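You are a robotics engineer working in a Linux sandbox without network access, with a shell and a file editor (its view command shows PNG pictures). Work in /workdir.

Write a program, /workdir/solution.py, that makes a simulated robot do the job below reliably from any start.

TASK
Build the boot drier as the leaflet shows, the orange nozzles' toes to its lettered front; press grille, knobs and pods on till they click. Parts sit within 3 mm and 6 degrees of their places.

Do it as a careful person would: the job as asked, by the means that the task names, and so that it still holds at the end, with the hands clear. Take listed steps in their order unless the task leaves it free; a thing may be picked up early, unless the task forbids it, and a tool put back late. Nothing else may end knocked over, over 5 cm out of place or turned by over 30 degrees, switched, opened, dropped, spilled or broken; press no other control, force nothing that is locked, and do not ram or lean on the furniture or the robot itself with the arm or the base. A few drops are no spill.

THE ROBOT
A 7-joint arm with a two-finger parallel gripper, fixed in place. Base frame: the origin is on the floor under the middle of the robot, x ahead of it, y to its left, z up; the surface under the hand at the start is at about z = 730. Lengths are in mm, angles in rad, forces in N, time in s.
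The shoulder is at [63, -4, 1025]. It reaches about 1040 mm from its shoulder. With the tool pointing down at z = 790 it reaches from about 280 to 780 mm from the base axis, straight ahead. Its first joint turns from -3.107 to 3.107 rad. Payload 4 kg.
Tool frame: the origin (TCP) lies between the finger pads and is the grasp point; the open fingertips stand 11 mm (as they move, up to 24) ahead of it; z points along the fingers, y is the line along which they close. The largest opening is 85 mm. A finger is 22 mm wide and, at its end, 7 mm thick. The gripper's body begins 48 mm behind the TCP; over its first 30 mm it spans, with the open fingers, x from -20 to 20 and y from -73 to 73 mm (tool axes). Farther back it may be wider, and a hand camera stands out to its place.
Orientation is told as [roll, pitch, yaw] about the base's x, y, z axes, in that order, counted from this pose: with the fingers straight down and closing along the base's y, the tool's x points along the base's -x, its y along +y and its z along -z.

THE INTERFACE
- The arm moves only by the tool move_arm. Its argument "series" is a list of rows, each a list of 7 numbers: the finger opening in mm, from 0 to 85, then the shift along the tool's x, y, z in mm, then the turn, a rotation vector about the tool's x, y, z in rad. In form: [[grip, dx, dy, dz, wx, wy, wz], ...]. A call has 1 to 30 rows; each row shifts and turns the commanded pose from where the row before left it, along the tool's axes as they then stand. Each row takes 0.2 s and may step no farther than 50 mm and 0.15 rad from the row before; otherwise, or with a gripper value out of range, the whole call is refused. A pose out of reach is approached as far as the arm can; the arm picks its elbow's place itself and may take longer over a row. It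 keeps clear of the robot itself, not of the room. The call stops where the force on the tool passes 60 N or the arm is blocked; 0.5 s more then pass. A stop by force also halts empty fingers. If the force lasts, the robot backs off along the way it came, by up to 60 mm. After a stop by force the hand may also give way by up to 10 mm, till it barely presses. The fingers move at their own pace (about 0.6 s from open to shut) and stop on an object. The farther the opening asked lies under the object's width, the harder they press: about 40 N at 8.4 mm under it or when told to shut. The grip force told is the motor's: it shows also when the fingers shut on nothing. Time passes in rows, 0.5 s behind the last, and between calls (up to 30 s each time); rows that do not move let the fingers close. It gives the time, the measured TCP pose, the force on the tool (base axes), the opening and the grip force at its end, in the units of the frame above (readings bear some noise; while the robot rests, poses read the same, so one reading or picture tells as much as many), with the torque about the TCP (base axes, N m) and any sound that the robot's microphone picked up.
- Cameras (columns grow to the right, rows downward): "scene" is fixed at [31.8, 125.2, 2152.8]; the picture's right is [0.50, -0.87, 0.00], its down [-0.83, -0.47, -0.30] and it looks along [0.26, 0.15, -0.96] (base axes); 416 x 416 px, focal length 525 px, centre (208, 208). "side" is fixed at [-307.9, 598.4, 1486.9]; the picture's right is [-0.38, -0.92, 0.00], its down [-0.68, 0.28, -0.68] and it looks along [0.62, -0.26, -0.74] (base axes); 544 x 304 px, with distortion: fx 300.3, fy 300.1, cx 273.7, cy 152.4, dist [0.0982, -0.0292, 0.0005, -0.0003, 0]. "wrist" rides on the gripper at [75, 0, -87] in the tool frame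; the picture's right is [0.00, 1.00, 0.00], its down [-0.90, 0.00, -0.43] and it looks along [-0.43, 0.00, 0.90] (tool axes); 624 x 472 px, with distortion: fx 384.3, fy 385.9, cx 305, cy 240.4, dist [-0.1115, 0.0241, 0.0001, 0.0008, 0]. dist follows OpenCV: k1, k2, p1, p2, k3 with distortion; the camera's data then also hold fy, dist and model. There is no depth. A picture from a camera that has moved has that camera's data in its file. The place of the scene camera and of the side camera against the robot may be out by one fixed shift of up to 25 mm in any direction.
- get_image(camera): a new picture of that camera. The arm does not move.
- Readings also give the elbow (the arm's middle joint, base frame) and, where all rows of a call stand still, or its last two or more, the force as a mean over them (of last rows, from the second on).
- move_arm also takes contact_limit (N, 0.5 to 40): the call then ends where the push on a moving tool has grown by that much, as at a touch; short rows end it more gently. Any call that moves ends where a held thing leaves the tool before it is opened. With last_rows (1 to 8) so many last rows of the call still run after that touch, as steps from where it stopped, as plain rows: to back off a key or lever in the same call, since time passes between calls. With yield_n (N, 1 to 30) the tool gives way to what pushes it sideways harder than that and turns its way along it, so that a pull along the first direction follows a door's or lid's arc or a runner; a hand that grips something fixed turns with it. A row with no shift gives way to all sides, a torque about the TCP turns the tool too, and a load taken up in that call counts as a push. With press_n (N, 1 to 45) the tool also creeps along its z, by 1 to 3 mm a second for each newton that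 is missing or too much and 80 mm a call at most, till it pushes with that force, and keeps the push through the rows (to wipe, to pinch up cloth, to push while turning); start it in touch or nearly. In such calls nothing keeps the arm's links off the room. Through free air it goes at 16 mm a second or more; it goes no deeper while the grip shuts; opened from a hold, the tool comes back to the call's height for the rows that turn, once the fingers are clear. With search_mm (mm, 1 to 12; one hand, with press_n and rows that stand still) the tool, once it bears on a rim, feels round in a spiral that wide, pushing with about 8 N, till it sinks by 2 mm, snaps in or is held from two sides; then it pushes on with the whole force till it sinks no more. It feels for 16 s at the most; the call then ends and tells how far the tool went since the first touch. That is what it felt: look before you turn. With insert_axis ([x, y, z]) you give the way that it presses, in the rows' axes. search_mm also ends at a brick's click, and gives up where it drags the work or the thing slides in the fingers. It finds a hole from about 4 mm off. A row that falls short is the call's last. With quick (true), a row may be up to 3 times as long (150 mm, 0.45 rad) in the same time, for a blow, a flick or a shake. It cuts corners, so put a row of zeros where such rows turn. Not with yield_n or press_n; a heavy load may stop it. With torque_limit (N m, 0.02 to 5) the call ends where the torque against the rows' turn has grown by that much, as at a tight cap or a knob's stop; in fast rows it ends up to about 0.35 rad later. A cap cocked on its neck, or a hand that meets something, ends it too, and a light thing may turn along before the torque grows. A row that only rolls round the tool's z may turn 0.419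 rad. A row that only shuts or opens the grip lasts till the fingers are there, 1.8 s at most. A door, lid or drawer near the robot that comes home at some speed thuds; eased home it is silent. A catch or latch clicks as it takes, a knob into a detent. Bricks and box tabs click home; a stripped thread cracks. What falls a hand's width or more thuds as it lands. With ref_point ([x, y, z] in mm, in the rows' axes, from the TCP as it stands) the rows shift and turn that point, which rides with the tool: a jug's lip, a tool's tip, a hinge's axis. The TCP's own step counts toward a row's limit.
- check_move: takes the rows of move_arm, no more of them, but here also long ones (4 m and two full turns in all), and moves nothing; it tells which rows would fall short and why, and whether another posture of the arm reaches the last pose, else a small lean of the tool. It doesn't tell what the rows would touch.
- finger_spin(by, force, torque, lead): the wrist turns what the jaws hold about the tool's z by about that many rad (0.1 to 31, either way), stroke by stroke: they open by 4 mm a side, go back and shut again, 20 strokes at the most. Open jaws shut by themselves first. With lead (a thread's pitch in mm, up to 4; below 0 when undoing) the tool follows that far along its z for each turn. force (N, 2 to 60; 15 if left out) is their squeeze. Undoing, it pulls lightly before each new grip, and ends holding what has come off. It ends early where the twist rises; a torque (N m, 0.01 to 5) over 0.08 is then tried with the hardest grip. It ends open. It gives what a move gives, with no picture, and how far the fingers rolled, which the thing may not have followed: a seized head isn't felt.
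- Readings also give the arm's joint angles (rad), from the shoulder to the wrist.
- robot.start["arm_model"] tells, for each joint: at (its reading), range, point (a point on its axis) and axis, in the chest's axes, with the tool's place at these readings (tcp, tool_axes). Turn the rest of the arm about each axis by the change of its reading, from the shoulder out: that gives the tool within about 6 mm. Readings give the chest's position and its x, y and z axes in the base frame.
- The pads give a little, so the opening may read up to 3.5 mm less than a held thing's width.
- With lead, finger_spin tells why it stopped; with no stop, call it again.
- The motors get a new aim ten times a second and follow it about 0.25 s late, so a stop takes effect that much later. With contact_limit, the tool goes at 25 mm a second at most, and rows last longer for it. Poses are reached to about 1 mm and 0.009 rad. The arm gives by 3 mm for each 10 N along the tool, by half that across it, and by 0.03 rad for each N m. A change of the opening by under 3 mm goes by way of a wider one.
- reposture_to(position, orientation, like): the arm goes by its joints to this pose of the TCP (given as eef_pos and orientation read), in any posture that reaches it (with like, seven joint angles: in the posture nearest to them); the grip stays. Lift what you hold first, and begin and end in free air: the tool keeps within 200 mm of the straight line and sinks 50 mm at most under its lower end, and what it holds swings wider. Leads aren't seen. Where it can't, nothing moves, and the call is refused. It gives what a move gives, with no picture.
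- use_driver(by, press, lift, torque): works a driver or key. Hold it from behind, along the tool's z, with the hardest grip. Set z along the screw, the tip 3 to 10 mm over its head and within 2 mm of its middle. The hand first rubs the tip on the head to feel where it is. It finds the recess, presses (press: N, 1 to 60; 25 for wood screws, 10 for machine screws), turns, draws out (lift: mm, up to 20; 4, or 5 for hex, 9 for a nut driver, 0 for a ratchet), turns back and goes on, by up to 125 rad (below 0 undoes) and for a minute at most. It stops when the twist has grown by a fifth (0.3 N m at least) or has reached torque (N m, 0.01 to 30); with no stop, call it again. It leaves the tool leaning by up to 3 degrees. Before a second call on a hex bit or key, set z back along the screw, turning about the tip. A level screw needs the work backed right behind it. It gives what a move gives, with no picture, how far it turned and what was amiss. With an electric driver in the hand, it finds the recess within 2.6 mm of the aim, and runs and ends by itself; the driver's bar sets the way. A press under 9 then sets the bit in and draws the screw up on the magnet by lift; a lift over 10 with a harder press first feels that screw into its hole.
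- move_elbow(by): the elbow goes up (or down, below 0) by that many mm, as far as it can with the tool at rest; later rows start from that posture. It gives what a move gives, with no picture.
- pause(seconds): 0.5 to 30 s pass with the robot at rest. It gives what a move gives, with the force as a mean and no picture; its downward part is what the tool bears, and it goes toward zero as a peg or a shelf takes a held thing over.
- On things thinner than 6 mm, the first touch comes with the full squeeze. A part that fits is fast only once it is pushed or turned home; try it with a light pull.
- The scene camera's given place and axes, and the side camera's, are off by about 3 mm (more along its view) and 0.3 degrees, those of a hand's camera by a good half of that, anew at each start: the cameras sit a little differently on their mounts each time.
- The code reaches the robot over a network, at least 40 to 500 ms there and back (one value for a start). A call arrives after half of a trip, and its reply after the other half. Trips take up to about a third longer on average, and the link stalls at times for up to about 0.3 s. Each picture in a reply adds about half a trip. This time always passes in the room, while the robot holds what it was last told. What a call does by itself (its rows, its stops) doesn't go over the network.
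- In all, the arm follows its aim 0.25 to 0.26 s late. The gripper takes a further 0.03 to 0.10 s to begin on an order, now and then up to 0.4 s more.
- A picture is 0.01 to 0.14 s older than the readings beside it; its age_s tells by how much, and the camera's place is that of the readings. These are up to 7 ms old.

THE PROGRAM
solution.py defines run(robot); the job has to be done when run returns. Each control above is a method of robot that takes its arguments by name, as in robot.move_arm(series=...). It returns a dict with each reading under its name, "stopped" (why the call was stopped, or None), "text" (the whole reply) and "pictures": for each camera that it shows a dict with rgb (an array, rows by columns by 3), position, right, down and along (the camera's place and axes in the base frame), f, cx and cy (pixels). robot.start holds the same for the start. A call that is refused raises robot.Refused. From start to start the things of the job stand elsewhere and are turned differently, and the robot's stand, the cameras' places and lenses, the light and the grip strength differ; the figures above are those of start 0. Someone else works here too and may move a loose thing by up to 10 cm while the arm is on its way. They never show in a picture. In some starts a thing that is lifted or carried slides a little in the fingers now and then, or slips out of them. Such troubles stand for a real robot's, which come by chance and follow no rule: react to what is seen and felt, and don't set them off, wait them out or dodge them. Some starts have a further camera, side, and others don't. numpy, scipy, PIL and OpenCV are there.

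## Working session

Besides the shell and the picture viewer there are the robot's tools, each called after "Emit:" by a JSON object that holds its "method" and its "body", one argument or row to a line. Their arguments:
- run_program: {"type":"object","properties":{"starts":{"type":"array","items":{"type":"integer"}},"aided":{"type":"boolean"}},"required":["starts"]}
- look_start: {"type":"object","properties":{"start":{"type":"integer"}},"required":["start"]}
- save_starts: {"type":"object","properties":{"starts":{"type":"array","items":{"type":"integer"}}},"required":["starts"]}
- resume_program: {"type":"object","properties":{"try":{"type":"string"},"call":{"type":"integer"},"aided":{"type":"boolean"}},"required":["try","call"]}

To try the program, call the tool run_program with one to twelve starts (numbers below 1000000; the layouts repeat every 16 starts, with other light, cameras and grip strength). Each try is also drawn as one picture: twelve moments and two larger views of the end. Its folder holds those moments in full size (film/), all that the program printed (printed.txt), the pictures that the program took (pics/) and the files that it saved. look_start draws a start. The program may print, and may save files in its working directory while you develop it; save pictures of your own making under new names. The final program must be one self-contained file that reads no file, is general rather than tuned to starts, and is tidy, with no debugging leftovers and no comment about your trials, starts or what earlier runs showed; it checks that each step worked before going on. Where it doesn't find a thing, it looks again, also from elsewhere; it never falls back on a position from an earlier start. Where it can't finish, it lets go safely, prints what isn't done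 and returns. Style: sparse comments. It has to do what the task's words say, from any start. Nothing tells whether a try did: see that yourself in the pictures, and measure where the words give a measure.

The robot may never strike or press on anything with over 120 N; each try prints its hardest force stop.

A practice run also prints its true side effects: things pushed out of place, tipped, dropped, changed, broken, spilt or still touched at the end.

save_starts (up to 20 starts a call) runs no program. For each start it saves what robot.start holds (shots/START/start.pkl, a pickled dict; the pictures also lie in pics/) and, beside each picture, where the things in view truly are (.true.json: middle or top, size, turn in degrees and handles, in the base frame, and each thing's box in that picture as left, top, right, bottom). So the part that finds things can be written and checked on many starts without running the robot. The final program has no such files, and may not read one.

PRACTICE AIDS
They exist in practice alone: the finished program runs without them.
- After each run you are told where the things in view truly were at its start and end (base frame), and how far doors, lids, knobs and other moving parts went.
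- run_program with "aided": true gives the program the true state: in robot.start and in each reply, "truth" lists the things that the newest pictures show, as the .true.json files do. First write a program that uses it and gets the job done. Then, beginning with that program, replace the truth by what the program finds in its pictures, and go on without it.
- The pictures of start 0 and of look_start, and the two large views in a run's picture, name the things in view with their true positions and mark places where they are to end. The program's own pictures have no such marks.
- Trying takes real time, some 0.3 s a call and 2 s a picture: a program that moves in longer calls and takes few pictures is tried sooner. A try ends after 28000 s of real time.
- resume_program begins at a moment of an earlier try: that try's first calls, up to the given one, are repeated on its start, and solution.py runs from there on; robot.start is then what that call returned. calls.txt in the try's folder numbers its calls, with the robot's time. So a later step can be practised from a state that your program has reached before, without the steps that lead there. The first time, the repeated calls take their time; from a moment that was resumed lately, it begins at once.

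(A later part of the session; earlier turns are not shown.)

```bash
cd /workdir; cat src/p6_job.py
```

```text
# ---------------------------------------------------------------- the job

class Job:
    def __init__(self, robot):
        self.robot, self.arm, self.eye = robot, Arm(robot), Eye()
        self.steps, self.failed, self.blocked = leaflet_steps(), [], []
        self.jams, self.bumps, self.combs, self.stroke = 0, 0, 0, np.zeros(3)
        self.world = self.planner = self.sector = None
        self.hold, self.held_view, self.stale = None, None, False

    def todo(self):
        return [slot for slot in self.steps if self.world is None or slot not in self.world.placed]

    def uncovered(self):
        """The filled slots whose parts can still be taken off."""
        tops = {slot.at: slot for slot in self.steps if slot in self.world.placed}
        return [slot for slot in tops.values() if not slot.kind.clicks]

    def held(self):
        return self.hold.carried(self.arm.p, self.arm.R)

    def hand(self, opening):
        points = hand_points(round(opening), round(opening))
        return np.vstack([points, self.hold.world(self.hold.shape.corners)]) if self.hold else points

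    def go(self, p, R, grip=85.0):
        """Travels to a pose; empty fingers take the given opening as soon as there is room."""
        arm = self.arm
        arm.straighten()
        if self.world is None:
            return arm.follow(arm.arc(p, R))
        if not self.hold and grip != arm.grip:
            rises = [rise for rise in range(0, 200, 15)
                     if clearance(self.hand(grip), arm.p + rise * Z, arm.R, self.world.parts()) > 8]
            if rises and rises[0]:
                self.go(arm.p + rises[0] * Z, arm.R, arm.grip)
            arm.grip = grip
        points = self.hand(arm.width or arm.grip)
        low = self.hold and not self.stale and self.planner.low_route(p, R, points)
        arm.follow(low or self.planner.route(p, R, points))

    # ---- looking

    def look(self):
        self.arm.rest()
        view = View(self.robot.get_image(camera='wrist')['pictures']['wrist'], self.eye, self.arm.opening)
        self.arm.agree(view.hand[0])
        if self.world and self.world.belied_by(view, [self.held()] if self.hold else []):
            self.stale = True
        return view

    def look_from(self, poses):
        views = []
        for pose in filter(None, poses):
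            self.go(*pose)
            views.append(self.look())
        return views

    def find_sector(self, tray):
        """The azimuths to sweep: over the tray if it is known, else over the felt that the overhead camera shows."""
        if tray:
            a, b, _ = tray.shape.solids[0][1]
            spots = tray.world(grid(np.arange(-a, a, 10), np.arange(-b, b, 10), [0]))
        else:
            view = View(self.robot.get_image(camera='scene')['pictures']['scene'], Eye())
            rows, columns = np.nonzero(ndimage.binary_erosion(felt_mask(view.rgb), np.ones((3, 3))))
            if len(rows) < 500:
                return self.arm.azimuth(self.arm.p) + np.array([-0.6, 0.6])
            spots = view.on_plane(np.c_[columns, rows], TABLE_Z + TRAY_HEIGHT)
            spots = spots[norm(spots - np.median(spots, 0)) < 640]
        return np.percentile(self.arm.azimuth(spots.T), [0.5, 99.5]) + [0.18, -0.18]

    def stations(self, radius=560):
        """Poses high over the table, there and back again with the camera on the other side."""
        azimuths = np.linspace(*self.sector, 5)
        stops = [(a, np.pi / 2) for a in azimuths] + [(a, 1.5 * np.pi) for a in azimuths[::-1]]
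        return [((self.arm.shoulder + upright(azimuth) @ X * radius) * [1, 1, 0] + (TABLE_Z + 370) * Z,
                 upright(azimuth + yaw) @ turn(Y * 0.15) @ DOWN)
                for azimuth, yaw in (stops if self.arm.roll < np.pi else stops[::-1])]

    def comb(self):
        """Closer views of the whole table, from another side each time."""
        tray, (a, b, _) = self.world.tray, self.world.tray.shape.solids[0][1]
        sight = tray.R @ upright(2.4 * self.combs) @ turn(X * 0.4 * (self.combs > 0)) @ -Z
        self.combs += 1
        return self.look_from(self.planner.vantage(tray.world([x, y, 0]), sight, 280)
                              for y, way in ((-b - 20, 1), (0, -1), (b + 40, 1))
                              for x in np.linspace(-a - 60, a + 60, 7)[::way])

    def close_views(self, part):
        axis = part.R[:, 2]
        heading = np.arctan2(axis[1], axis[0]) if part.lean > 0.2 else self.arm.azimuth(part.p)
        return self.look_from(self.planner.vantage(part.middle, upright(heading + a) @ turn(Y * 0.65) @ -Z, 190)
                              for a in (0, np.pi / 2, np.pi))

    def get_bearings(self):
        """Finds tray and base, calibrates the camera on them and finds the parts."""
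        views, base, self.sector = [], None, self.find_sector(None)
        for radius in (560, 470, 620):
            views += self.look_from(self.stations(radius))
            felt = np.vstack([np.log(v.smooth + 8)[felt_mask(v.rgb) & (v.open > 0)][::20] for v in views])
            self.eye.felt = np.median(felt, 0) if len(felt) > 1000 else None
            tray = None if self.eye.felt is None else find_tray(views)
            base = tray and find_base(views, tray)
            swept, self.sector = self.sector, self.find_sector(tray)
            if base and np.abs(self.sector - swept).max() < 0.3:
                break
            for view in views:
                view.cache.clear()
        if not base:
            raise Trouble('the base is nowhere to be seen')
        self.world = World(views, tray, calibrate(base, views))
        self.planner = Planner(self.arm, self.world)
        self.take_stock(views)

    def follow_base(self, views, hiding=()):
        """Keeps up with a nudged base; tells whether the views show it about where it was."""
        world = self.world
        before = settle_base(world.base, views, world, hiding, ())
        after = settle_base(world.base, views, world, hiding, (12, 8, 5, 3, 2) if before.score < 0.6 else ())
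        studs = np.c_[FRONT + REAR, np.zeros(4)]
        if after.score > max(before.score + 0.12, 0.4) and norm(after.world(studs) - before.world(studs)).max() > 2.2:
            world.move_base(after)
        return max(before.score, after.score) > 0.3

    def regain_base(self):
        """Takes views of the whole table, and finds the base in them wherever it now stands."""
        world, views = self.world, self.look_from(self.stations())
        if not self.follow_base(views):
            base = spot_base(views, world.tray, world.placed)
            base = base and settle_base(base, views, world, (), (8, 6, 4, 3, 2, 2))
            if not base or base.score < 0.33:
                raise Trouble('the base is nowhere to be seen')
            world.move_base(base)
        return views

    def take_stock(self, views, seeds=()):
        """Finds the parts that are still needed, combing the table if the views lack some."""
        world = self.world
        for more in (list, self.comb):
            views = views + more()
            wanted = collections.Counter(slot.kind for slot in self.todo())
            wanted.subtract(part.shape for part in world.loose)
            find_parts(+wanted, seeds, views, world, world.tray.p, 620)
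            if len(world.loose) >= len(self.todo()):
                break

    def survey(self):
        """Looks anew at the base, at what is on its posts, and at the loose parts."""
        world, views, todo = self.world, self.regain_base(), self.todo()
        on_posts = [self.inspect(slot) for slot in self.uncovered() if not self.sits(slot, views, 1.0)]
        on_posts += [self.inspect(slot) for slot in todo
                     if slot.kind is todo[0].kind and find_on_post(slot, views, world).score > LIKELY]
        seeds, world.loose = world.loose, [part for part in on_posts if part]
        self.take_stock(views, seeds)
        self.stale = False

    def sits(self, slot, views, limit):
        part = find_on_post(slot, views, self.world)
        return part.score > LIKELY and misfit(part, slot.body(self.world)) < limit

    def inspect(self, slot):
        """Settles from close views whether a slot is filled; a part that sits amiss on it is loose, and returned."""
        world, seat = self.world, slot.body(self.world)
        world.placed[slot] = seat
        part = find_on_post(slot, self.close_views(seat), world)
        if part.score > LIKELY and misfit(part, seat) < 0.8 and not slot.kind.clicks:
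            return None
        del world.placed[slot]
        if part.score > LIKELY:
            part.examined = part.score > SURE
            world.loose.append(part)
            return part

    def examine(self, part):
        """Looks closely at a loose part."""
        world, views = self.world, self.close_views(part)
        if views:
            world.loose.remove(part)
            centred = part.seen_from(part.middle, np.eye(3))
            seeds = [centred.carried(part.middle, turn(tilt)) for tilt in (np.zeros(3), *CIRCLE[::12] * 0.44)]
            found = find_parts({part.shape: 1}, seeds, views, world, part.middle, 70, close=True)
            if not found:
                world.ghosts.append(part)
                raise Trouble(f'the {part.shape.name} is not where it was')
            part = found[0]
        part.examined = True
        return part

    # ---- handling

    def choose(self, slot):
        """The handiest loose part for a slot, with its grasp if there is one; what lies on the base comes first."""
        world, plans = self.world, []
        parts = list(filter(world.on_base, world.loose)) or [part for part in world.loose if part.shape is slot.kind]
        for part in sorted(parts, key=lambda part: (not world.stands(part), norm(part.p - world.base.p))):
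            if world.doubts(part) and not part.examined:
                part = self.examine(part)
            plans.append((*self.planner.grasp(part, slot if part.shape is slot.kind else None, self.failed), part))
            if plans[-1][0] < 9:
                break
        if not plans:
            raise Trouble(f'no {slot.kind.name} is to be seen')
        return min(plans, key=lambda plan: plan[0])[1:]

    def shove(self, part):
        """Moves a part some way toward the open; tells whether there was a way."""
        arm, plan = self.arm, not self.post_of(part) and self.planner.shove(part, self.stroke)
        if plan:
            p, R, self.stroke, behind = plan
            self.go(p + 45 * Z, R, 0)
            arm.fingers(0)
            if not arm.feel(p + 6 * Z, 6):
                touched = arm.feel(p if behind else p - 8 * Z, 4, step=2)
                if behind and not touched:
                    arm.feel(p + self.stroke, 6)
                elif touched and not behind:
                    arm.wipe(self.stroke)
            part.p = part.p + (arm.p - p) * [1, 1, 0] * (0.9 if behind else 0.6)
            part.score, part.examined = 0.0, False
            arm.shift(arm.p + 45 * Z)
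        return bool(plan)

    def make_room(self, part):
        """Sets a neighbour of a part aside; tells whether there was one to take."""
        world = self.world
        slots = {world.placed[slot]: slot for slot in self.uncovered() if world.on_base(part)}
        column = part.middle + np.outer([0, 50, 100], Z)
        gaps = {other: other.distance(column).mean() for other in [*world.loose, *slots]}
        for other in sorted(gaps, key=gaps.get):
            grasp = other is not part and gaps[other] < 150 and self.planner.grasp(other, None, self.failed, [part])[1]
            if grasp:
                if other in slots:
                    world.loose.append(world.placed.pop(slots[other]))
                self.carry(grasp, other, None)
                return True
        return False

    def unjam(self, part):
        """Helps the hand get at a hemmed-in part, mostly by shoving it."""
        self.jams, self.bumps = self.jams + 1, 0
        if not any(remedy(part) for remedy in (self.shove, self.make_room)[::1 if self.jams % 4 else -1]):
            raise Trouble(f'the {part.shape.name} is out of reach')

    def post_of(self, part):
        """The empty slot that a part is on or over, if any."""
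        return next((slot for slot in self.todo()
                     if slot.kind is part.shape and norm((slot.body(self.world).p - part.p)[:2]) < 20), None)

    def pick(self, grasp, part):
        """Takes a part, unless the last look at it calls for a closer one first."""
        arm, world, name = self.arm, self.world, part.shape.name
        self.go(*grasp.pose(grasp.back), grasp.opening)
        view, screens = self.look(), world.screens(part)
        seen = sight_part(grasp.part, view, screens)
        odd = seen.score < 0.5 or norm(seen.p - part.p) > 2.5 or looks_flipped(seen, [view], screens)
        if odd and seen.score > 0.25 and not part.examined:
            self.examine(part)
            return False
        if seen.score < 0.25 or norm(seen.p - part.p) > 4:
            part.examined = False
            raise Trouble(f'the {name} is not where it was')
        grasp.part = seen
        p, R = grasp.pose()
        self.failed.append((p, R))
        arm.follow([grasp.pose(grasp.back)] * 2)
        for back in (16, 6, 0):
            if arm.feel(p - back * R[:, 2], 5, R if back > 6 else None):
                self.bumps += 1
                raise Trouble(f'the fingers met something on the way to the {name}')
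        arm.fingers(0)
        if abs(arm.opening - grasp.width + 0.7) > 3:
            arm.fingers(grasp.opening)
            raise Trouble(f'the fingers missed the {name}')
        self.held_view = self.look()
        self.hold, arm.width = measure_hold(grasp, self.held_view, world), arm.opening
        world.loose.remove(part)
        if not self.lift():
            raise Trouble(f'the {name} is stuck')
        return True

    def lift(self):
        """Raises the held part off its floor or its post, if it comes."""
        part = self.held()
        slot = self.post_of(part)
        rise = self.world.base.p[2] + slot.mouth + Planner.HOVER - part.p[2] if slot else 30
        return rise < 2 or not self.arm.feel(self.arm.p + rise * Z, 7)

    def track(self):
        """Measures anew how the held part sits in the fingers, and tells how far it has slid."""
        view, hold = self.look(), self.hold
        self.hold, self.held_view = track_hold(hold, self.held_view, view), view
        return norm(self.hold.p - hold.p)

    def hover(self, goal, height):
        p, R = goal.holder(self.hold)
        self.go(p + height * Z, R)
        return self.track()

    def lower(self, goal, height, limit=6.0, align=False):
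        """Takes the held part's foot to a height above a goal; tells whether it touched something first."""
        R = goal.holder(self.hold)[1] if align else self.arm.R
        shift = goal.p + height * Z - R @ self.hold.p - self.arm.p
        shift[:2] *= max(0.4, 1 - 0.6 / (norm(shift[:2]) + 1e-6))  # a small error is mostly the arm's scatter
        return self.arm.feel(self.arm.p + shift, limit, R)

    def line_up(self, slot):
        """Brings the held part just above its slot, and returns the pose in which it is to end."""
        world, kind = self.world, slot.kind
        for _ in range(4):
            slack = 0 if kind.clicks else 4  # loose fits may sink home by themselves
            goal = self.planner.seat(slot, self.hold, round(self.arm.width), world.bodies(), slack)[1]
            if goal is None:
                raise Trouble(f'the {kind.name} sits badly in the fingers')
            slid = self.hover(goal, slot.mouth - slot.seat + Planner.HOVER)
            if not self.follow_base([self.held_view], [self.held()]):
                self.regain_base()
                self.hover(Body(kind, slot.body(world).p, goal.R), slot.mouth - slot.seat + Planner.HOVER)
            if slid < 2 and norm(slot.body(world).p - goal.p) < 0.1:
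                return goal
        raise Trouble(f'the {kind.name} could not be lined up')

    def push_home(self, slot, goal):
        """Lowers the held part onto its seat, feeling for the way where it bears on a rim."""
        def hangs(above):
            return 'snap' not in arm.heard and self.held().p[2] > goal.p[2] + above

        arm, mouth = self.arm, slot.mouth - slot.seat
        arm.heard = ''
        for ledge, stop in [(mouth, 0)] if slot.shoulder is None else [(mouth, 58), (slot.shoulder - slot.seat, 0)]:
            for above in (7, 4, 2):
                if self.lower(goal, ledge + above, align=above > 5):
                    break
            self.lower(goal, stop or -3)
            if hangs(stop + 2.5):
                self.track()
            if hangs(stop + 2.5):
                arm.search()
                self.lower(goal, stop or -3)
            if hangs((ledge + stop) / 2):
                return False
        if slot.kind.clicks and 'snap' not in arm.heard:
            arm.feel(arm.p - 14 * Z, 16, step=2)
        return 'snap' in arm.heard or not slot.kind.clicks

    def let_go(self):
        arm, part = self.arm, self.held()
        arm.fingers(min(arm.width + Planner.RELEASE + 2, 85))
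        self.hold = None
        behind = max(0, -((part.world(part.shape.corners) - arm.p) @ arm.R[:, 2]).min())
        arm.shift(arm.p - arm.R[:, 2] * (behind + 42))
        return part

    def insert(self, slot):
        """Fits the held part, lets go of it and checks how it sits."""
        world = self.world
        for _ in range(3):
            if self.push_home(slot, self.line_up(slot)) or not self.lift():
                break
            self.track()
        else:
            raise Trouble('it did not go home')
        part = self.let_go()
        seat = world.placed[slot] = slot.body(world)
        part = sight_placed(part, seat, self.look(), world.screens(seat))
        if part.score > 0.5 and misfit(part, seat) < 0.55:
            world.placed[slot] = part
        elif not slot.kind.clicks and not self.inspect(slot) and slot not in world.placed:
            raise Trouble('it did not stay in its place')

    def put_down(self, goal):
        self.hover(goal, 25)
        self.lower(goal, 8, 4, align=True)
        self.lower(goal, -8, 4)
        if (self.hand(self.arm.width) @ self.arm.R[2]).min() + self.arm.p[2] > self.world.tray.p[2] + 10:
            self.blocked.append(goal)
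            raise Trouble('something is in the way')
        self.world.loose.append(self.let_go())

    def carry(self, grasp, part, slot):
        if self.pick(grasp, part):
            if grasp.direct:
                self.insert(slot)
            else:
                self.put_down(grasp.goal)

    def attempt(self, slot):
        grasp, part = self.choose(slot)
        if grasp and self.bumps < 2:
            self.carry(grasp, part, slot)
        elif part.examined:
            self.unjam(part)
        else:
            self.examine(part)
        if slot in self.world.placed:
            self.failed, self.bumps, self.stroke = [], 0, np.zeros(3)
            if self.stale:
                raise Trouble('it is on, but some other part has been moved')

    def recover(self):
        """Gets the hand empty and clear."""
        arm, world = self.arm, self.world
        arm.rest()
        if not arm.width:
            self.hold = None
            if clearance(self.hand(arm.opening), arm.p, arm.R, world.parts()) < 20 or arm.p[2] < world.base.p[2] + 40:
                arm.shift(arm.p - arm.R[:, 2] * 60)
        elif self.lift():
            self.track()
            self.put_down(self.planner.berth(self.hold, round(arm.width), world.bodies() + self.blocked))
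        else:
            self.let_go()

    def work(self):
        self.get_bearings()
        rounds, upset = collections.Counter(), False
        while True:
            slot = next(iter(self.todo()), None)
            rounds[slot] += 1
            if rounds[slot] > 20:
                raise Trouble('too many setbacks')
            try:
                if slot and not upset:
                    self.attempt(slot)
                    continue
                if upset:
                    self.recover()
                self.survey()
                if not self.todo():
                    return
                upset = False
            except (Trouble, ValueError) as trouble:
                print(f'{slot.label if slot else "last look"}: {trouble}')
                upset = True

    def withdraw(self):
        """Ends with the hand empty and high over the table."""
        for _ in range(3 if self.world else 0):
            try:
                self.recover()
                return self.go(*self.stations()[0])
            except (Trouble, ValueError) as trouble:
                print('withdrawing:', trouble)


def run(robot):
    job = Job(robot)
    for stage in (job.work, job.withdraw):
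        try:
            stage()
        except Exception as trouble:
            print('Stopped:', trouble)
    left = ', '.join(slot.label for slot in job.todo())
    print(f'Not done: {left}.' if left else 'The boot drier is built.')
```

```bash
cd /workdir; cat src/p4_move.py src/p5_plan.py | head -c 29000
```

```text
# ---------------------------------------------------------------- moving

UPPER_ARM, FOREARM, WRIST = 420.8, 314.3, 310.0


class Trouble(Exception):
    pass


class Arm:
    def __init__(self, robot):
        self.robot, self.grip, self.width, self.heard = robot, 85.0, None, ''
        self.bias, self.sightings = np.zeros(3), 0
        joints = np.array(robot.start['arm_model']['point'])
        self.shoulder = np.array([*joints[0, :2], joints[1, 2]]) + robot.start['chest position']
        self.read(robot.start)

    def read(self, reply):
        self.p = self.bias + reply['eef_pos']
        self.R = Rotation.from_euler('xyz', reply['orientation']).as_matrix() @ DOWN
        self.opening, self.roll = reply['opening'], reply['joint angles'][6] + np.pi
        self.reply, self.stopped = reply, reply['stopped']
        self.heard += str(reply.get('heard', ''))

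    def agree(self, p):
        """Learns the offset between the readings and the tool's place as the camera's data give it."""
        self.sightings += 1
        change = (p - self.p) / min(self.sightings, 6)
        self.bias, self.p = self.bias + change, self.p + change

    def rest(self):
        self.read(self.robot.pause(seconds=0.5))
        self.check_hold()

    def azimuth(self, p):
        return np.arctan2(p[1] - self.shoulder[1], p[0] - self.shoulder[0])

    def links(self, p, R):
        """With the elbow up: the wrist's place from the shoulder, the level way out to it, the forearm's direction."""
        wrist = p - WRIST * R[:, 2] - self.shoulder
        reach, out = norm(wrist), wrist * [1, 1, 0] / norm(wrist[:2])
        slope = angle(Z, wrist) + np.arccos(np.clip((reach ** 2 + FOREARM ** 2 - UPPER_ARM ** 2)
                                                    / (2 * reach * FOREARM), -1, 1))
        return wrist, out, out * np.sin(slope) + Z * np.cos(slope)

    def posture(self, p, R):
        """The wrist's distance and bend, the forearm's twist, the hand's roll and the elbow's lead."""
        wrist, out, forearm = self.links(p, R)
        hinge, elbow = cross(forearm, R[:, 2]), wrist - FOREARM * forearm
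        roll = np.arctan2(cross(R[:, 1], hinge) @ R[:, 2], hinge @ R[:, 1]) % TAU
        return norm(wrist), angle(forearm, R[:, 2]), angle(cross(Z, out), hinge), roll, elbow @ out

    def forearm_room(self, p, R, bodies):
        """The forearm's least distance from the bodies, allowing for an elbow that swings aside."""
        if (p - WRIST * R[:, 2])[2] > TABLE_Z + 325:
            return 60
        (wrist, _, forearm), back = self.links(p, R), np.arange(40, 250, 40)
        tall = [body for body in bodies if not isinstance(body.shape, Kind) or body.p[2] > TABLE_Z + 50]
        return (distance(tall, self.shoulder + wrist - np.outer(back, forearm)) - 42 - 0.3 * back).min()

    def strain(self, p, R):
        """How awkward a pose is for the arm; infinite where it is out of reach."""
        reach, bend, twist, roll, lead = self.posture(p, R)
        if not (250 < reach < 730 and 0.3 < bend < 1.95 and twist < 1.7 and abs(roll - np.pi) < 2.65):
            return np.inf
        return max(0, reach - 700, 280 - reach, 60 - lead) / 30 + max(0, abs(roll - np.pi) - 2.1) * 2 + 0.3 * twist

    def straighten(self):
        """Raises an elbow that has drifted aside, and brings back a shoulder that has turned over."""
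        azimuth = self.azimuth(self.p - WRIST * self.R[:, 2])
        lead, aside, _ = (self.reply['elbow'] - self.shoulder) @ upright(azimuth)
        with contextlib.suppress(self.robot.Refused):
            if lead > 60 and self.reply['joint angles'][1] < 0:
                self.call(self.rows([(self.p + max(0, TABLE_Z + 370 - self.p[2]) * Z, self.R)]))
                self.rest()
                like = [float(q) for q in (azimuth, 0.6, 0, 1.2, 0, 1.4, self.posture(self.p, self.R)[3] - np.pi)]
                self.read(self.robot.reposture_to(position=self.reply['eef_pos'],
                                                  orientation=self.reply['orientation'], like=like))
            elif abs(aside) > 125:
                self.read(self.robot.move_elbow(by=200))

    def polar(self, p, R, roll):
        """A pose as azimuth, radius, height, yaw and tilt about the arm's first axis, the yaw nearest to roll."""
        azimuth = self.azimuth(p)
        R = upright(-azimuth) @ R @ DOWN
        axis = cross(Z, R[:, 2])
        tilt = axis / (norm(axis) + 1e-12) * angle(Z, R[:, 2])
        yaw = roll + wrap(rotvec(turn(-tilt) @ R)[2] - roll)
        return np.array([azimuth, norm((p - self.shoulder)[:2]), p[2], yaw, tilt[0], tilt[1]])

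    def pose(self, polar):
        """The inverse of polar, drawn in or out to where the wrist reaches."""
        azimuth, radius, z, yaw, *tilt = polar
        R = upright(azimuth) @ turn([*tilt, 0]) @ upright(yaw) @ DOWN
        p = np.array([*(self.shoulder + upright(azimuth) @ X * radius)[:2], z])
        wrist = p - WRIST * R[:, 2] - self.shoulder
        near, far = (np.sqrt(max(limit ** 2 - wrist[2] ** 2, 1)) for limit in (250, 730))
        p[:2] += wrist[:2] * (np.clip(norm(wrist[:2]), near, far) / norm(wrist[:2]) - 1)
        return p, R

    def ends(self, p, R):
        return self.polar(self.p, self.R, self.roll), self.polar(p, R, self.posture(p, R)[3])

    @staticmethod
    def legs(*marks):
        """Polar poses a row apart from mark to mark, with a halt at each."""
        poses = []
        for u, v in itertools.pairwise(marks):
            d = v - u
            n = max(norm([d[0] * max(u[1], v[1]), d[1], d[2]]) / 42, (abs(d[0] + d[3]) + norm(d[4:])) / 0.13)
            if n > 0.02:
                poses += [*np.linspace(u, v, int(n) + 2)[1:], v.copy()]
        return poses

    def arc(self, p, R, level=0.0, veer=0.0):
        """Poses that swing about the arm's first axis to a goal, at no less than a level."""
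        a, b = self.ends(p, R)
        tops = [end + [veer, 0, max(level - end[2], 0), 0, 0, 0] for end in (a, b)]
        return [self.pose(mark) for mark in self.legs(a, *tops, b)] + [(p, R)]

    def rows(self, poses, step=48.0):
        rows, (p0, R0) = [], (self.p, self.R)
        for p, R in poses:
            shift, spin = p - p0, rotvec(R0.T @ R)
            n = int(max(norm(shift) / step, norm(spin) / 0.145)) + 1
            for i in range(n):
                rows.append([float(v) for v in (self.grip, *(shift / n @ R0 @ turn(spin * i / n)), *(spin / n))])
            p0, R0 = p, R
        return rows

    def call(self, rows, **options):
        try:
            self.read(self.robot.move_arm(series=rows, **options))
        except self.robot.Refused as refusal:
            raise Trouble(refusal)
        if self.width and 'left the tool' in str(self.stopped):
            self.rest()
        self.check_hold()

    def check_hold(self):
        if self.width and self.opening < self.width - 7:
            self.width = None
            raise Trouble('it slipped out of the fingers')

    def follow(self, poses, step=48.0):
        rows = self.rows(poses, step)
        for i in range(0, len(rows), 30):
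            self.call(rows[i:i + 30])
            if self.stopped:
                raise Trouble(self.stopped)
        p, R = poses[-1]
        if norm(p - self.p) > 15 or norm(rotvec(self.R.T @ R)) > 0.06:
            raise Trouble('the arm fell short')

    def shift(self, p, step=20.0):
        self.follow([(p, self.R)] * 2, step)

    def feel(self, p, limit, R=None, step=5.0):
        """Goes slowly toward a place and tells whether something was touched on the way."""
        rows = self.rows([(p, self.R if R is None else R)], max(step, norm(p - self.p) / 28))
        self.call(rows, contact_limit=limit)
        return self.stopped is not None

    def search(self):
        """Feels round on a rim for the way down."""
        self.call([[self.grip] + [0.0] * 6] * 2, press_n=10, search_mm=5, insert_axis=(-self.R[2]).tolist())
        self.feel(self.p - 3 * Z, 4)

    def wipe(self, stroke):
        self.call(self.rows([(self.p, self.R)] * 3 + [(self.p + stroke, self.R)], 4), press_n=6)

    def fingers(self, grip):
        self.grip, self.width = float(grip), None
        self.call([[self.grip] + [0.0] * 6] * 2)


def clearance(points, p, R, bodies):
    """The least distance from the bodies, up to 60 mm, of points that ride with the tool."""
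    points = points @ R.T + p
    low, high = points.min(0) - 160, points.max(0) + 160
    near = [b for b in bodies if not isinstance(b.shape, Kind) or ((b.p > low) & (b.p < high)).all()]
    return min(distance(near, points).min(), 60)


def crowding(points, p, R, bodies):
    """A cost for little room about the hand, infinite where it would touch."""
    if clearance(points, p, R, bodies) < 1.5:
        return np.inf
    return (max(0, 9 - clearance(points, p + 6 * Z, R, bodies)) / 3) ** 2


def cheapest(options, extra, patience=400, enough=400):
    """The option (cost, ...) with the least sum of its cost and extra(*rest), as (sum, result of extra)."""
    best = (np.inf, None)
    for cost, *rest in sorted(options, key=lambda option: option[0])[:patience]:
        if cost >= best[0] - 0.15 or not enough:
            break
        more, result = extra(*rest)
        enough -= int(more < np.inf)
        if cost + more < best[0]:
            best = (cost + more, result)
    return best

# ---------------------------------------------------------------- planning

class Slot:
    """A place in the assembly: the foot's seat in the base's frame and the height at which it first engages."""

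    def __init__(self, label, kind, at, seat, mouth, on=None, shoulder=None):
        self.label, self.kind, self.at, self.seat, self.mouth = label, kind, at, seat, mouth
        self.on, self.shoulder = on, shoulder

    def body(self, world):
        p = world.base.world([*self.at, self.seat])
        if self.on in world.placed:
            p[:2] = world.placed[self.on].p[:2]
        return Body(self.kind, p, upright(rotvec(world.base.R)[2] - np.pi / 2))


def leaflet_steps():
    sides = ('left', 'right')
    names = [f'{row} {side}' for row in ('rear', 'front') for side in sides]
    risers = [Slot(f'{name} riser', RISER, at, 0, 20) for name, at in zip(names, REAR + FRONT)]
    extensions = [Slot(f'{side} extension', EXTENSION, s.at, 75, 95, s) for side, s in zip(sides, risers)]
    return ([Slot('blue knob', BLUE_KNOB, TIME, 0, 12.5), Slot('red knob', RED_KNOB, HEAT, 0, 12.5),
             Slot('filter', FILTER, (0, 0), 0, 9.5)]
            + [Slot(f'{side} pod', POD, at, 0, 12) for side, at in zip(sides, SOCKETS)]
            + [Slot('grille', GRILLE, (0, 0), 0, 18)] + risers
            + [Slot(f'{name} cup', CUP, s.at, 26, 95, s, shoulder=75) for name, s in zip(names, risers)]
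            + extensions + [Slot(f'{side} cone', CONE, s.at, 75, 95, s) for side, s in zip(sides, risers[2:])]
            + [Slot(f'{side} boot', BOOT, s.at, 130, 150, s) for side, s in zip(sides, extensions)])


class Grasp:
    """A way to take a part: its pose in the tool's frame, the opening to come with, and where it is to go."""

    def __init__(self, part, hold, width, opening, back):
        self.part, self.hold, self.width, self.opening, self.back = part, hold, width, opening, back
        self.goal, self.direct = None, False

    def pose(self, back=0.0):
        p, R = self.part.holder(self.hold)
        return p - back * R[:, 2], R


def floor_poses(hold, width, stance):
    """How a held part can be left on a floor at the origin: standing (stance 0), lying (1) or upside down (2).

    Each pose comes with the hand's lean; a round part left aslant rocks onto its foot.
    """
    kind, poses = hold.shape, []
    slant = 0.45 * np.arctan2(2 * kind.radius, kind.height)
    for lean in ([0, slant, -slant][:3 if kind.round else 1], [kind.lying, -kind.lying], [np.pi] * kind.round)[stance]:
        part = Body(kind, np.zeros(3), turn((Y if kind.round else X) * lean))
        part.p -= [*part.middle[:2], part.world(kind.corners)[:, 2].min()]
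        p, R = part.holder(hold)
        if R[2, 2] < -0.45 and (hand_points(width, width) @ R[2]).min() + p[2] > 1.5:
            poses.append((np.arccos(min(-R[2, 2], 1)), part))
    return poses


Grip = collections.namedtuple('Grip', 'cost hold width tips leans')


@functools.lru_cache(maxsize=None)
def grips_for(kind):
    """The ways to hold a kind of part, each with the least lean of the hand that leaves it in each stance."""
    ways, grips = [], []
    for rank, grip in enumerate(kind.grips):
        spins = [0] if kind.round else np.arange(24) * TAU / 24 if rank else (0, np.pi)
        ways += [(2 * (rank > 0), upright(spin) @ turn(Y * tilt), 0, *grip)
                 for spin in spins for tilt in np.arange(48) * TAU / 48]
    if kind.round and kind.height < 76:  # by its two ends, also off its axis
        ways += [(3 + abs(aside) / 4, turn(Y * np.pi / 2) @ upright(side * np.pi / 2), aside, kind.height / 2,
                  kind.height, 4) for side in (-1, 1) for aside in (-6, 0, 6)]
    for cost, R, aside, site, width, depth in ways:
        for less in range(0, depth, 3):
            hold = Body(kind, [aside, 0, tip_ahead(width) - depth + less] - site * (R @ DOWN)[2], (R @ DOWN).T)
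            if hold.distance(hand_points(width + 4, width)).min() > 0.5:
                leans = [min([lean for lean, _ in floor_poses(hold, width, stance)], default=np.inf)
                         for stance in range(3)]
                tips = grid([-11, 11], [-width / 2 - 10, width / 2 + 10], [tip_ahead(width)]) - hold.p
                grips.append(Grip(cost + 0.3 * less, hold, width, tips, leans))
    return grips


class Planner:
    HOVER, RELEASE = 14, 14
    TILTS = np.vstack([np.zeros(3), CIRCLE[::6] * 0.22, CIRCLE[::6] * 0.44])

    def __init__(self, arm, world):
        self.arm, self.world = arm, world

    def effort(self, p, R, others):
        cost = self.arm.strain(p, R)
        return cost if cost < np.inf and self.arm.forearm_room(p, R, others) > 0 else np.inf

    @staticmethod
    def grips_on(part):
        """The grips that come to a part from above, as (cost, part turned about its axis, grip)."""
        grips, turns = grips_for(part.shape), [part.R]
        if part.shape.round:
            level = part.R.T @ cross(Z, part.R[:, 2])
            first = np.arctan2(-level[0], level[1]) if norm(level) > 0.1 else 0.0
            turns = [part.R @ upright(first + spin) for spin in np.arange(24) * TAU / 24]
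        ups = np.einsum('gij,tj->tgi', [grip.hold.R for grip in grips], np.array(turns)[:, 2])
        leans, slopes = np.arccos(np.clip(-ups[..., 2], -1, 1)), np.abs(ups[..., 1])
        tips = np.einsum('tgi,gki->tgk', ups, [grip.tips for grip in grips]).min(2)
        above = tips > (part.shape.corners @ part.R[2]).min() + 1
        parts = [Body(part.shape, part.p, R) for R in turns]
        return [(grips[g].cost + 1.5 * leans[t, g] + 3 * slopes[t, g], parts[t], grips[g])
                for t, g in np.argwhere((leans < 1.07) & (slopes < 0.62) & above)]

    def reach_for(self, part, grip, others):
        """The cost of coming to a grip, with the grasp."""
        (p, R), width = part.holder(grip.hold), grip.width
        top = max(self.world.tray.p[2] + 103, part.world(part.shape.corners)[:, 2].max() + 22)
        back = np.clip((top - p[2]) / -R[2, 2] + 25, 55, 135)
        cost = max(self.effort(q, R, others) for q in (p, p - back * R[:, 2], p + 45 * Z))
        best = (np.inf, None)
        for spare, extra in ((6, 2), (10, 0.7), (18, 0)) if cost < np.inf else ():
            opening = min(width + spare, 85)
            points = hand_points(opening, width)
            total = cost + extra + crowding(points, p, R, others)
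            if total == np.inf:
                break
            on_the_way = (p - k * R[:, 2] for k in (10, 22, 0.6 * back, back))
            if total < best[0] and all(clearance(points, q, R, others) > 2 and clearance(points, q, R, [part]) > 0.5
                                       for q in on_the_way):
                best = (total, Grasp(part, grip.hold, width, opening, back))
        return best

    def leave_cost(self, goal, hold, width, rise, others):
        p, R = goal.holder(hold)
        cost = max(self.effort(q, R, others) for q in (p, p + rise * Z, p - 70 * R[:, 2]))
        if cost == np.inf or R[2, 2] > -0.45 or clearance(hand_points(width, width), p, R, others) < 0.8:
            return np.inf, None
        points = hand_points(min(width + self.RELEASE, 85), width)
        if any(clearance(points, p - back * R[:, 2], R, others) < 3 for back in (35, 70)):
            return np.inf, None
        return cost + crowding(points, p, R, others), goal

    def seat(self, slot, hold, width, others, slack):
        """The best turn of a held part in its slot, if the hand stays higher by slack."""
        seat, hold, options = slot.body(self.world), Body(slot.kind, hold.p + slack * Z, hold.R), []
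        for spin in np.arange(16) * TAU / 16 if slot.kind.round else [0]:
            goal = Body(slot.kind, seat.p, upright(spin) @ seat.R)
            p, R = goal.holder(hold)
            options.append((norm((p + R @ CAMERA - self.world.base.p)[:2]) / 200, goal))
        rise = slot.mouth - slot.seat + self.HOVER + 10
        return cheapest(options, lambda goal: self.leave_cost(goal, hold, width, rise, others))

    def free_spots(self, part, others, shun, tries=0):
        """Roomy places on the tray, away from its front edge, each with a cost; the choice varies with the tries."""
        tray = self.world.tray
        a, b, _ = tray.shape.solids[0][1] - 50
        spots = tray.world(grid(np.arange(-a, a, 20), np.arange(-b, b, 20), [0]))
        room = distance([body for body in others if body is not tray and body is not self.world.table], spots + 12 * Z)
        room = np.minimum(room, distance(shun, spots) - 90) - np.hypot(*part.shape.corners[:, :2].T).max()
        cost = np.abs(norm((spots - self.arm.shoulder)[:, :2]) - 470) / 90 + norm(spots - part.p) / 400
        cost, chosen = cost + np.maximum(0, 75 - room) / 14 + np.maximum(0, -tray.local(spots)[:, 1]) / 45, []
        for i in np.argsort(cost + np.random.default_rng(tries).uniform(0, tries, len(cost))):
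            if room[i] > 12 and len(chosen) < 24 and all(norm(spots[i] - spot) > 55 for _, spot in chosen):
                chosen.append((cost[i], spots[i]))
        return chosen

    def onward(self, part, stance, others, patience=40):
        """The cost of taking a part up so that it can be left in a better stance."""
        options = [option for option in self.grips_on(part) if min(option[2].leans[:stance]) < 0.95]
        return cheapest(options, lambda turned, grip: self.reach_for(turned, grip, others), patience, 3)[0]

    def rest(self, hold, width, spots, stance, others, known):
        """The best pose on a free spot in which to leave a held part for a better grasp; known caches onward."""
        kind, options = hold.shape, []
        for (lean, part), (cost, spot), spin in itertools.product(floor_poses(hold, width, stance), spots,
                                                                  np.arange(12) * TAU / 12):
            goal, out = part.carried(spot, upright(spin)), upright(self.arm.azimuth(spot)) @ X
            if not stance:
                cost += 2 * goal.lean if kind.round else 2 * max(0, goal.R[:, 0] @ out + 0.3)
            options.append((cost + 2 * lean ** 2, goal))

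        def check(goal):
            if distance(others, goal.world(kind.corners) + 16 * Z).min() < 12:
                return np.inf, None
            key = (*goal.p.round(), *goal.R[:, 2 if kind.round else 0].round(1))
            cost = known.get(key, 0) + self.leave_cost(goal, hold, width, 45, others)[0]
            if stance and cost < np.inf and key not in known:
                known[key] = self.onward(goal, stance, others) / 2
                cost += known[key]
            return cost, goal

        return cheapest(options, check, 800, 10)

    def berth(self, hold, width, others):
        """A pose in which to be rid of a held part: in the best stance, else turned as it is."""
        part = hold.carried(self.arm.p, self.arm.R)
        spots = self.free_spots(part, others, [])
        if not spots:
            raise Trouble('there is no room to put it down')
        lowest = min(part.world(part.shape.corners)[:, 2].min(),
                     (hand_points(width, width) @ self.arm.R[2]).min() + self.arm.p[2])
        part.p = part.p + spots[0][1] - [*part.middle[:2], lowest]
        return next(filter(None, (self.rest(hold, width, spots, stance, others, {})[1] for stance in range(3))), part)

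    def grasp(self, part, slot, failed=(), shun=()):
        """Plans to take a part straight to its slot, if any, or else to where it can be taken up better."""
        others, known = self.world.bodies(without=part), {}
        grips, spots = self.grips_on(part), self.free_spots(part, others, shun, len(failed))
        starts, ends = {}, {}

        def whole(i, stance):
            _, turned, grip = grips[i]
            if i not in starts:
                starts[i] = self.reach_for(turned, grip, others)
            cost, grasp = starts[i]
            if grasp is None:
                return np.inf, None
            key = (grip.hold, stance)
            if key not in ends:
                ends[key] = (self.seat(slot, grip.hold, grip.width, others, -1.2 * slot.kind.clicks) if stance is None
                             else self.rest(grip.hold, grip.width, spots, stance, others, known))
            grasp = copy.copy(grasp)
            grasp.goal, grasp.direct = ends[key][1], stance is None
            p, R = grasp.pose()
            cost += 3 * sum(norm(p - q) < 30 and abs(R[:, 1] @ Q[:, 1]) > 0.9 for q, Q in failed)
            return cost + ends[key][0] + 0.08 * abs(self.arm.posture(p, R)[3] - self.arm.roll), grasp

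        best = (np.inf, None)
        for stance, price in [(None, 0)] * bool(slot) + [(0, 9), (1, 20), (2, 31)]:
            if best[0] > price + 4:
                options = []
                for i, (cost, _, grip) in enumerate(grips):
                    tilt = angle(grip.hold.R[:, 2], -Z)
                    if stance is None and tilt < 0.55 and (grip.cost < 2 or not part.shape.clicks):
                        options.append((cost + 2.5 * tilt, i, stance))
                    elif stance is not None and grip.leans[stance] < np.inf:
                        options.append((price + cost + grip.leans[stance] ** 2, i, stance))
                found = cheapest(options, whole, 1500, 150 if stance is None else 20)
                best = found if found[0] < best[0] else best
        return best

    def ways_out(self, part, others):
        """The directions and lengths by which a part can slide to where it is easy to grasp, the shortest first."""
        world, corners = self.world, part.world(part.shape.corners) + 3 * Z
        least, ways = min(distance(others, corners).min(), 1) - 1, CIRCLE[::3] @ world.base.R.T

        def handy(shift):
            return self.onward(Body(part.shape, part.p + shift, part.R), 3, others, 2000) < 9

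        for length in range(20, 460, 20):
            ways = [way for way in ways if distance(others, corners + way * length).min() > least - 0.05 * length
                    and world.on_table((part.middle + way * (length + 40))[:2])
                    and world.floor(part.middle + way * (length + 15)) > world.floor(part.middle) - 20]
            yield from ((way, length) for way in ways if handy(way * length) and handy(way * length * 1.1))

    def shove(self, part, last):
        """Plans a stroke of the shut fingers that moves a hemmed-in part, from behind it or else on its top."""
        others, points, options = self.world.bodies(without=part), hand_points(0, 0), []
        corners, floor = part.world(part.shape.corners), self.world.floor(part.middle)
        top = corners[corners[:, 2] > corners[:, 2].max() - 2]
        top = np.r_[(top.min(0) + top.max(0))[:2] / 2, corners[:, 2].max()]
        tilts = np.vstack([self.TILTS, CIRCLE[::6] * 0.11])
        for way, length in itertools.islice(self.ways_out(part, others), 10):
            rear = part.middle + way * (((corners - part.middle) @ way).min() - 18)
            rolls = part.shape.round * norm(cross(part.R[:, 2], way)[2:]) ** 2
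            tips = [(z / 20, [*rear[:2], floor + z], min(length + 15, 60), True) for z in (5, 15)
                    if floor + z < top[2] - 5] + [(8 - 6 * rolls, top, 30, False)]
            for (cost, tip, stroke, behind), tilt, yaw in itertools.product(tips, tilts, np.arange(8) * TAU / 8):
                R = upright(np.arctan2(way[1], way[0])) @ turn(tilt) @ upright(yaw) @ DOWN
                cost += length / 50 + 3 * norm(tilt) + abs(np.sin(2 * yaw)) + 8 * (way @ last < 0)
                options.append((cost, tip - R[:, 2] * tip_ahead(0), R, way * stroke, behind))

        def check(p, R, stroke, behind):
            cost = 0
            for share, rise in itertools.product((0, 0.5, 1), (0, 20, 45)):
                q = p + share * stroke + rise * Z
                cost = max(cost, self.effort(q, R, others) + crowding(points, q, R, others))
                if cost == np.inf or (behind and not share and clearance(points, q, R, [part]) < 2):
                    return np.inf, None
            return cost, (p, R, stroke, behind)

        return cheapest(options, check, 5000)[1]

    def vantage(self, target, sight, span):
        """A clear pose from which the camera sees a target from span away, along about that sight."""
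        arm, options, points = self.arm, [], hand_points(85, 85)
        bodies, azimuth = self.world.bodies(), arm.azimuth(target)
        for tilt, yaw, extra in itertools.product(self.TILTS, np.arange(1, 12) * TAU / 12, (0, 50)):
            R = upright(azimuth) @ turn(tilt) @ upright(yaw) @ DOWN
            cost = 3 * angle(R @ SIGHT, sight) + 0.4 * norm(tilt) + extra / 70 + 0.1 * abs(yaw - arm.roll)
            options.append((cost, target - R @ (SIGHT * (span + extra) + CAMERA), R))

        def check(p, R):
            cost, line = arm.strain(p, R), np.linspace(target, p + R @ CAMERA, 12)[2:]
            if cost == np.inf or clearance(points, p, R, bodies) < 20 or p[2] < self.world.tray.p[2] + 105:
                return np.inf, None
            return 0.4 * cost + 3 * (distance(bodies, line).min() < 0), (p, R)

        return cheapest(options, check)[1]

    def room(self, points, p, R):
        bodies = self.world.bodies()
        return min(clearance(points, p, R, bodies), self.arm.forearm_room(p, R, bodies) + 15)

    def lack(self, points, poses):
        """By how much the room along a way falls short; infinite where it would touch."""
        poses = [(self.arm.p, self.arm.R)] + poses
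        run = np.cumsum([0] + [norm(a[0] - b[0]) + 60 * norm(rotvec(a[1].T @ b[1]))
                               for a, b in itertools.pairwise(poses)])
        room = np.array([self.room(points, *pose) for pose in poses])
        wanted = np.minimum(20, np.minimum(room[0] + 0.2 * run, room[-1] + 0.2 * (run[-1] - run)) - 2)
        return np.maximum(wanted - room, 0).sum() if (room > np.minimum(wanted, 0)).all() else np.inf

    def route(self, p, R, points):
        """The lowest arc to a pose that keeps the points of the hand clear, also of a part that stands unseen."""
        arm, low = self.arm, min(p[2], self.arm.p[2])
        if norm((p - arm.p)[:2]) > 45 or norm(rotvec(arm.R.T @ R)) > 0.5:
            low = max(low, self.world.tray.p[2] + 108 - min((points @ Q[2]).min() for Q in (R, arm.R)))
        tried, inward = [], np.sign(arm.azimuth(self.world.tray.p) - arm.azimuth(p))
        for veer, level in itertools.product((0, 0.15 * inward), low + np.arange(0, 300, 25)):
            poses = arm.arc(p, R, level, veer)
            tried.append((self.lack(points, poses) + 60 * abs(veer), poses))
            if tried[-1][0] == 60 * abs(veer):
                break
        cost, poses = min(tried, key=lambda way: way[0])
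        if cost == np.inf:
            raise Trouble('there is no clear way')
        return poses

    def low_route(self, p, R, points):
        """A way, if there is one, that keeps a load low and off the table's edge, so that a fall does not lose it."""
        arm, tray, options = self.arm, self.world.tray, []
        a, b = arm.ends(p, R)
        for inward in (0, 60):
            marks = np.array([a] + arm.legs(a, arm.polar(arm.p + inward * tray.R[:, 1], arm.R, arm.roll),
                                            np.r_[b[:2], a[2], b[3:]]))
            for i in range(len(marks)):
                while self.room(points, *arm.pose(marks[i])) < 20 and marks[i, 2] < a[2] + 300:
                    marks[max(i - 1, 0):, 2] = marks[i, 2] + 8
            way = arm.legs(a, marks[0]) + [*marks[1:]] + arm.legs(marks[-1], b)
            poses = [arm.pose(mark) for mar
```

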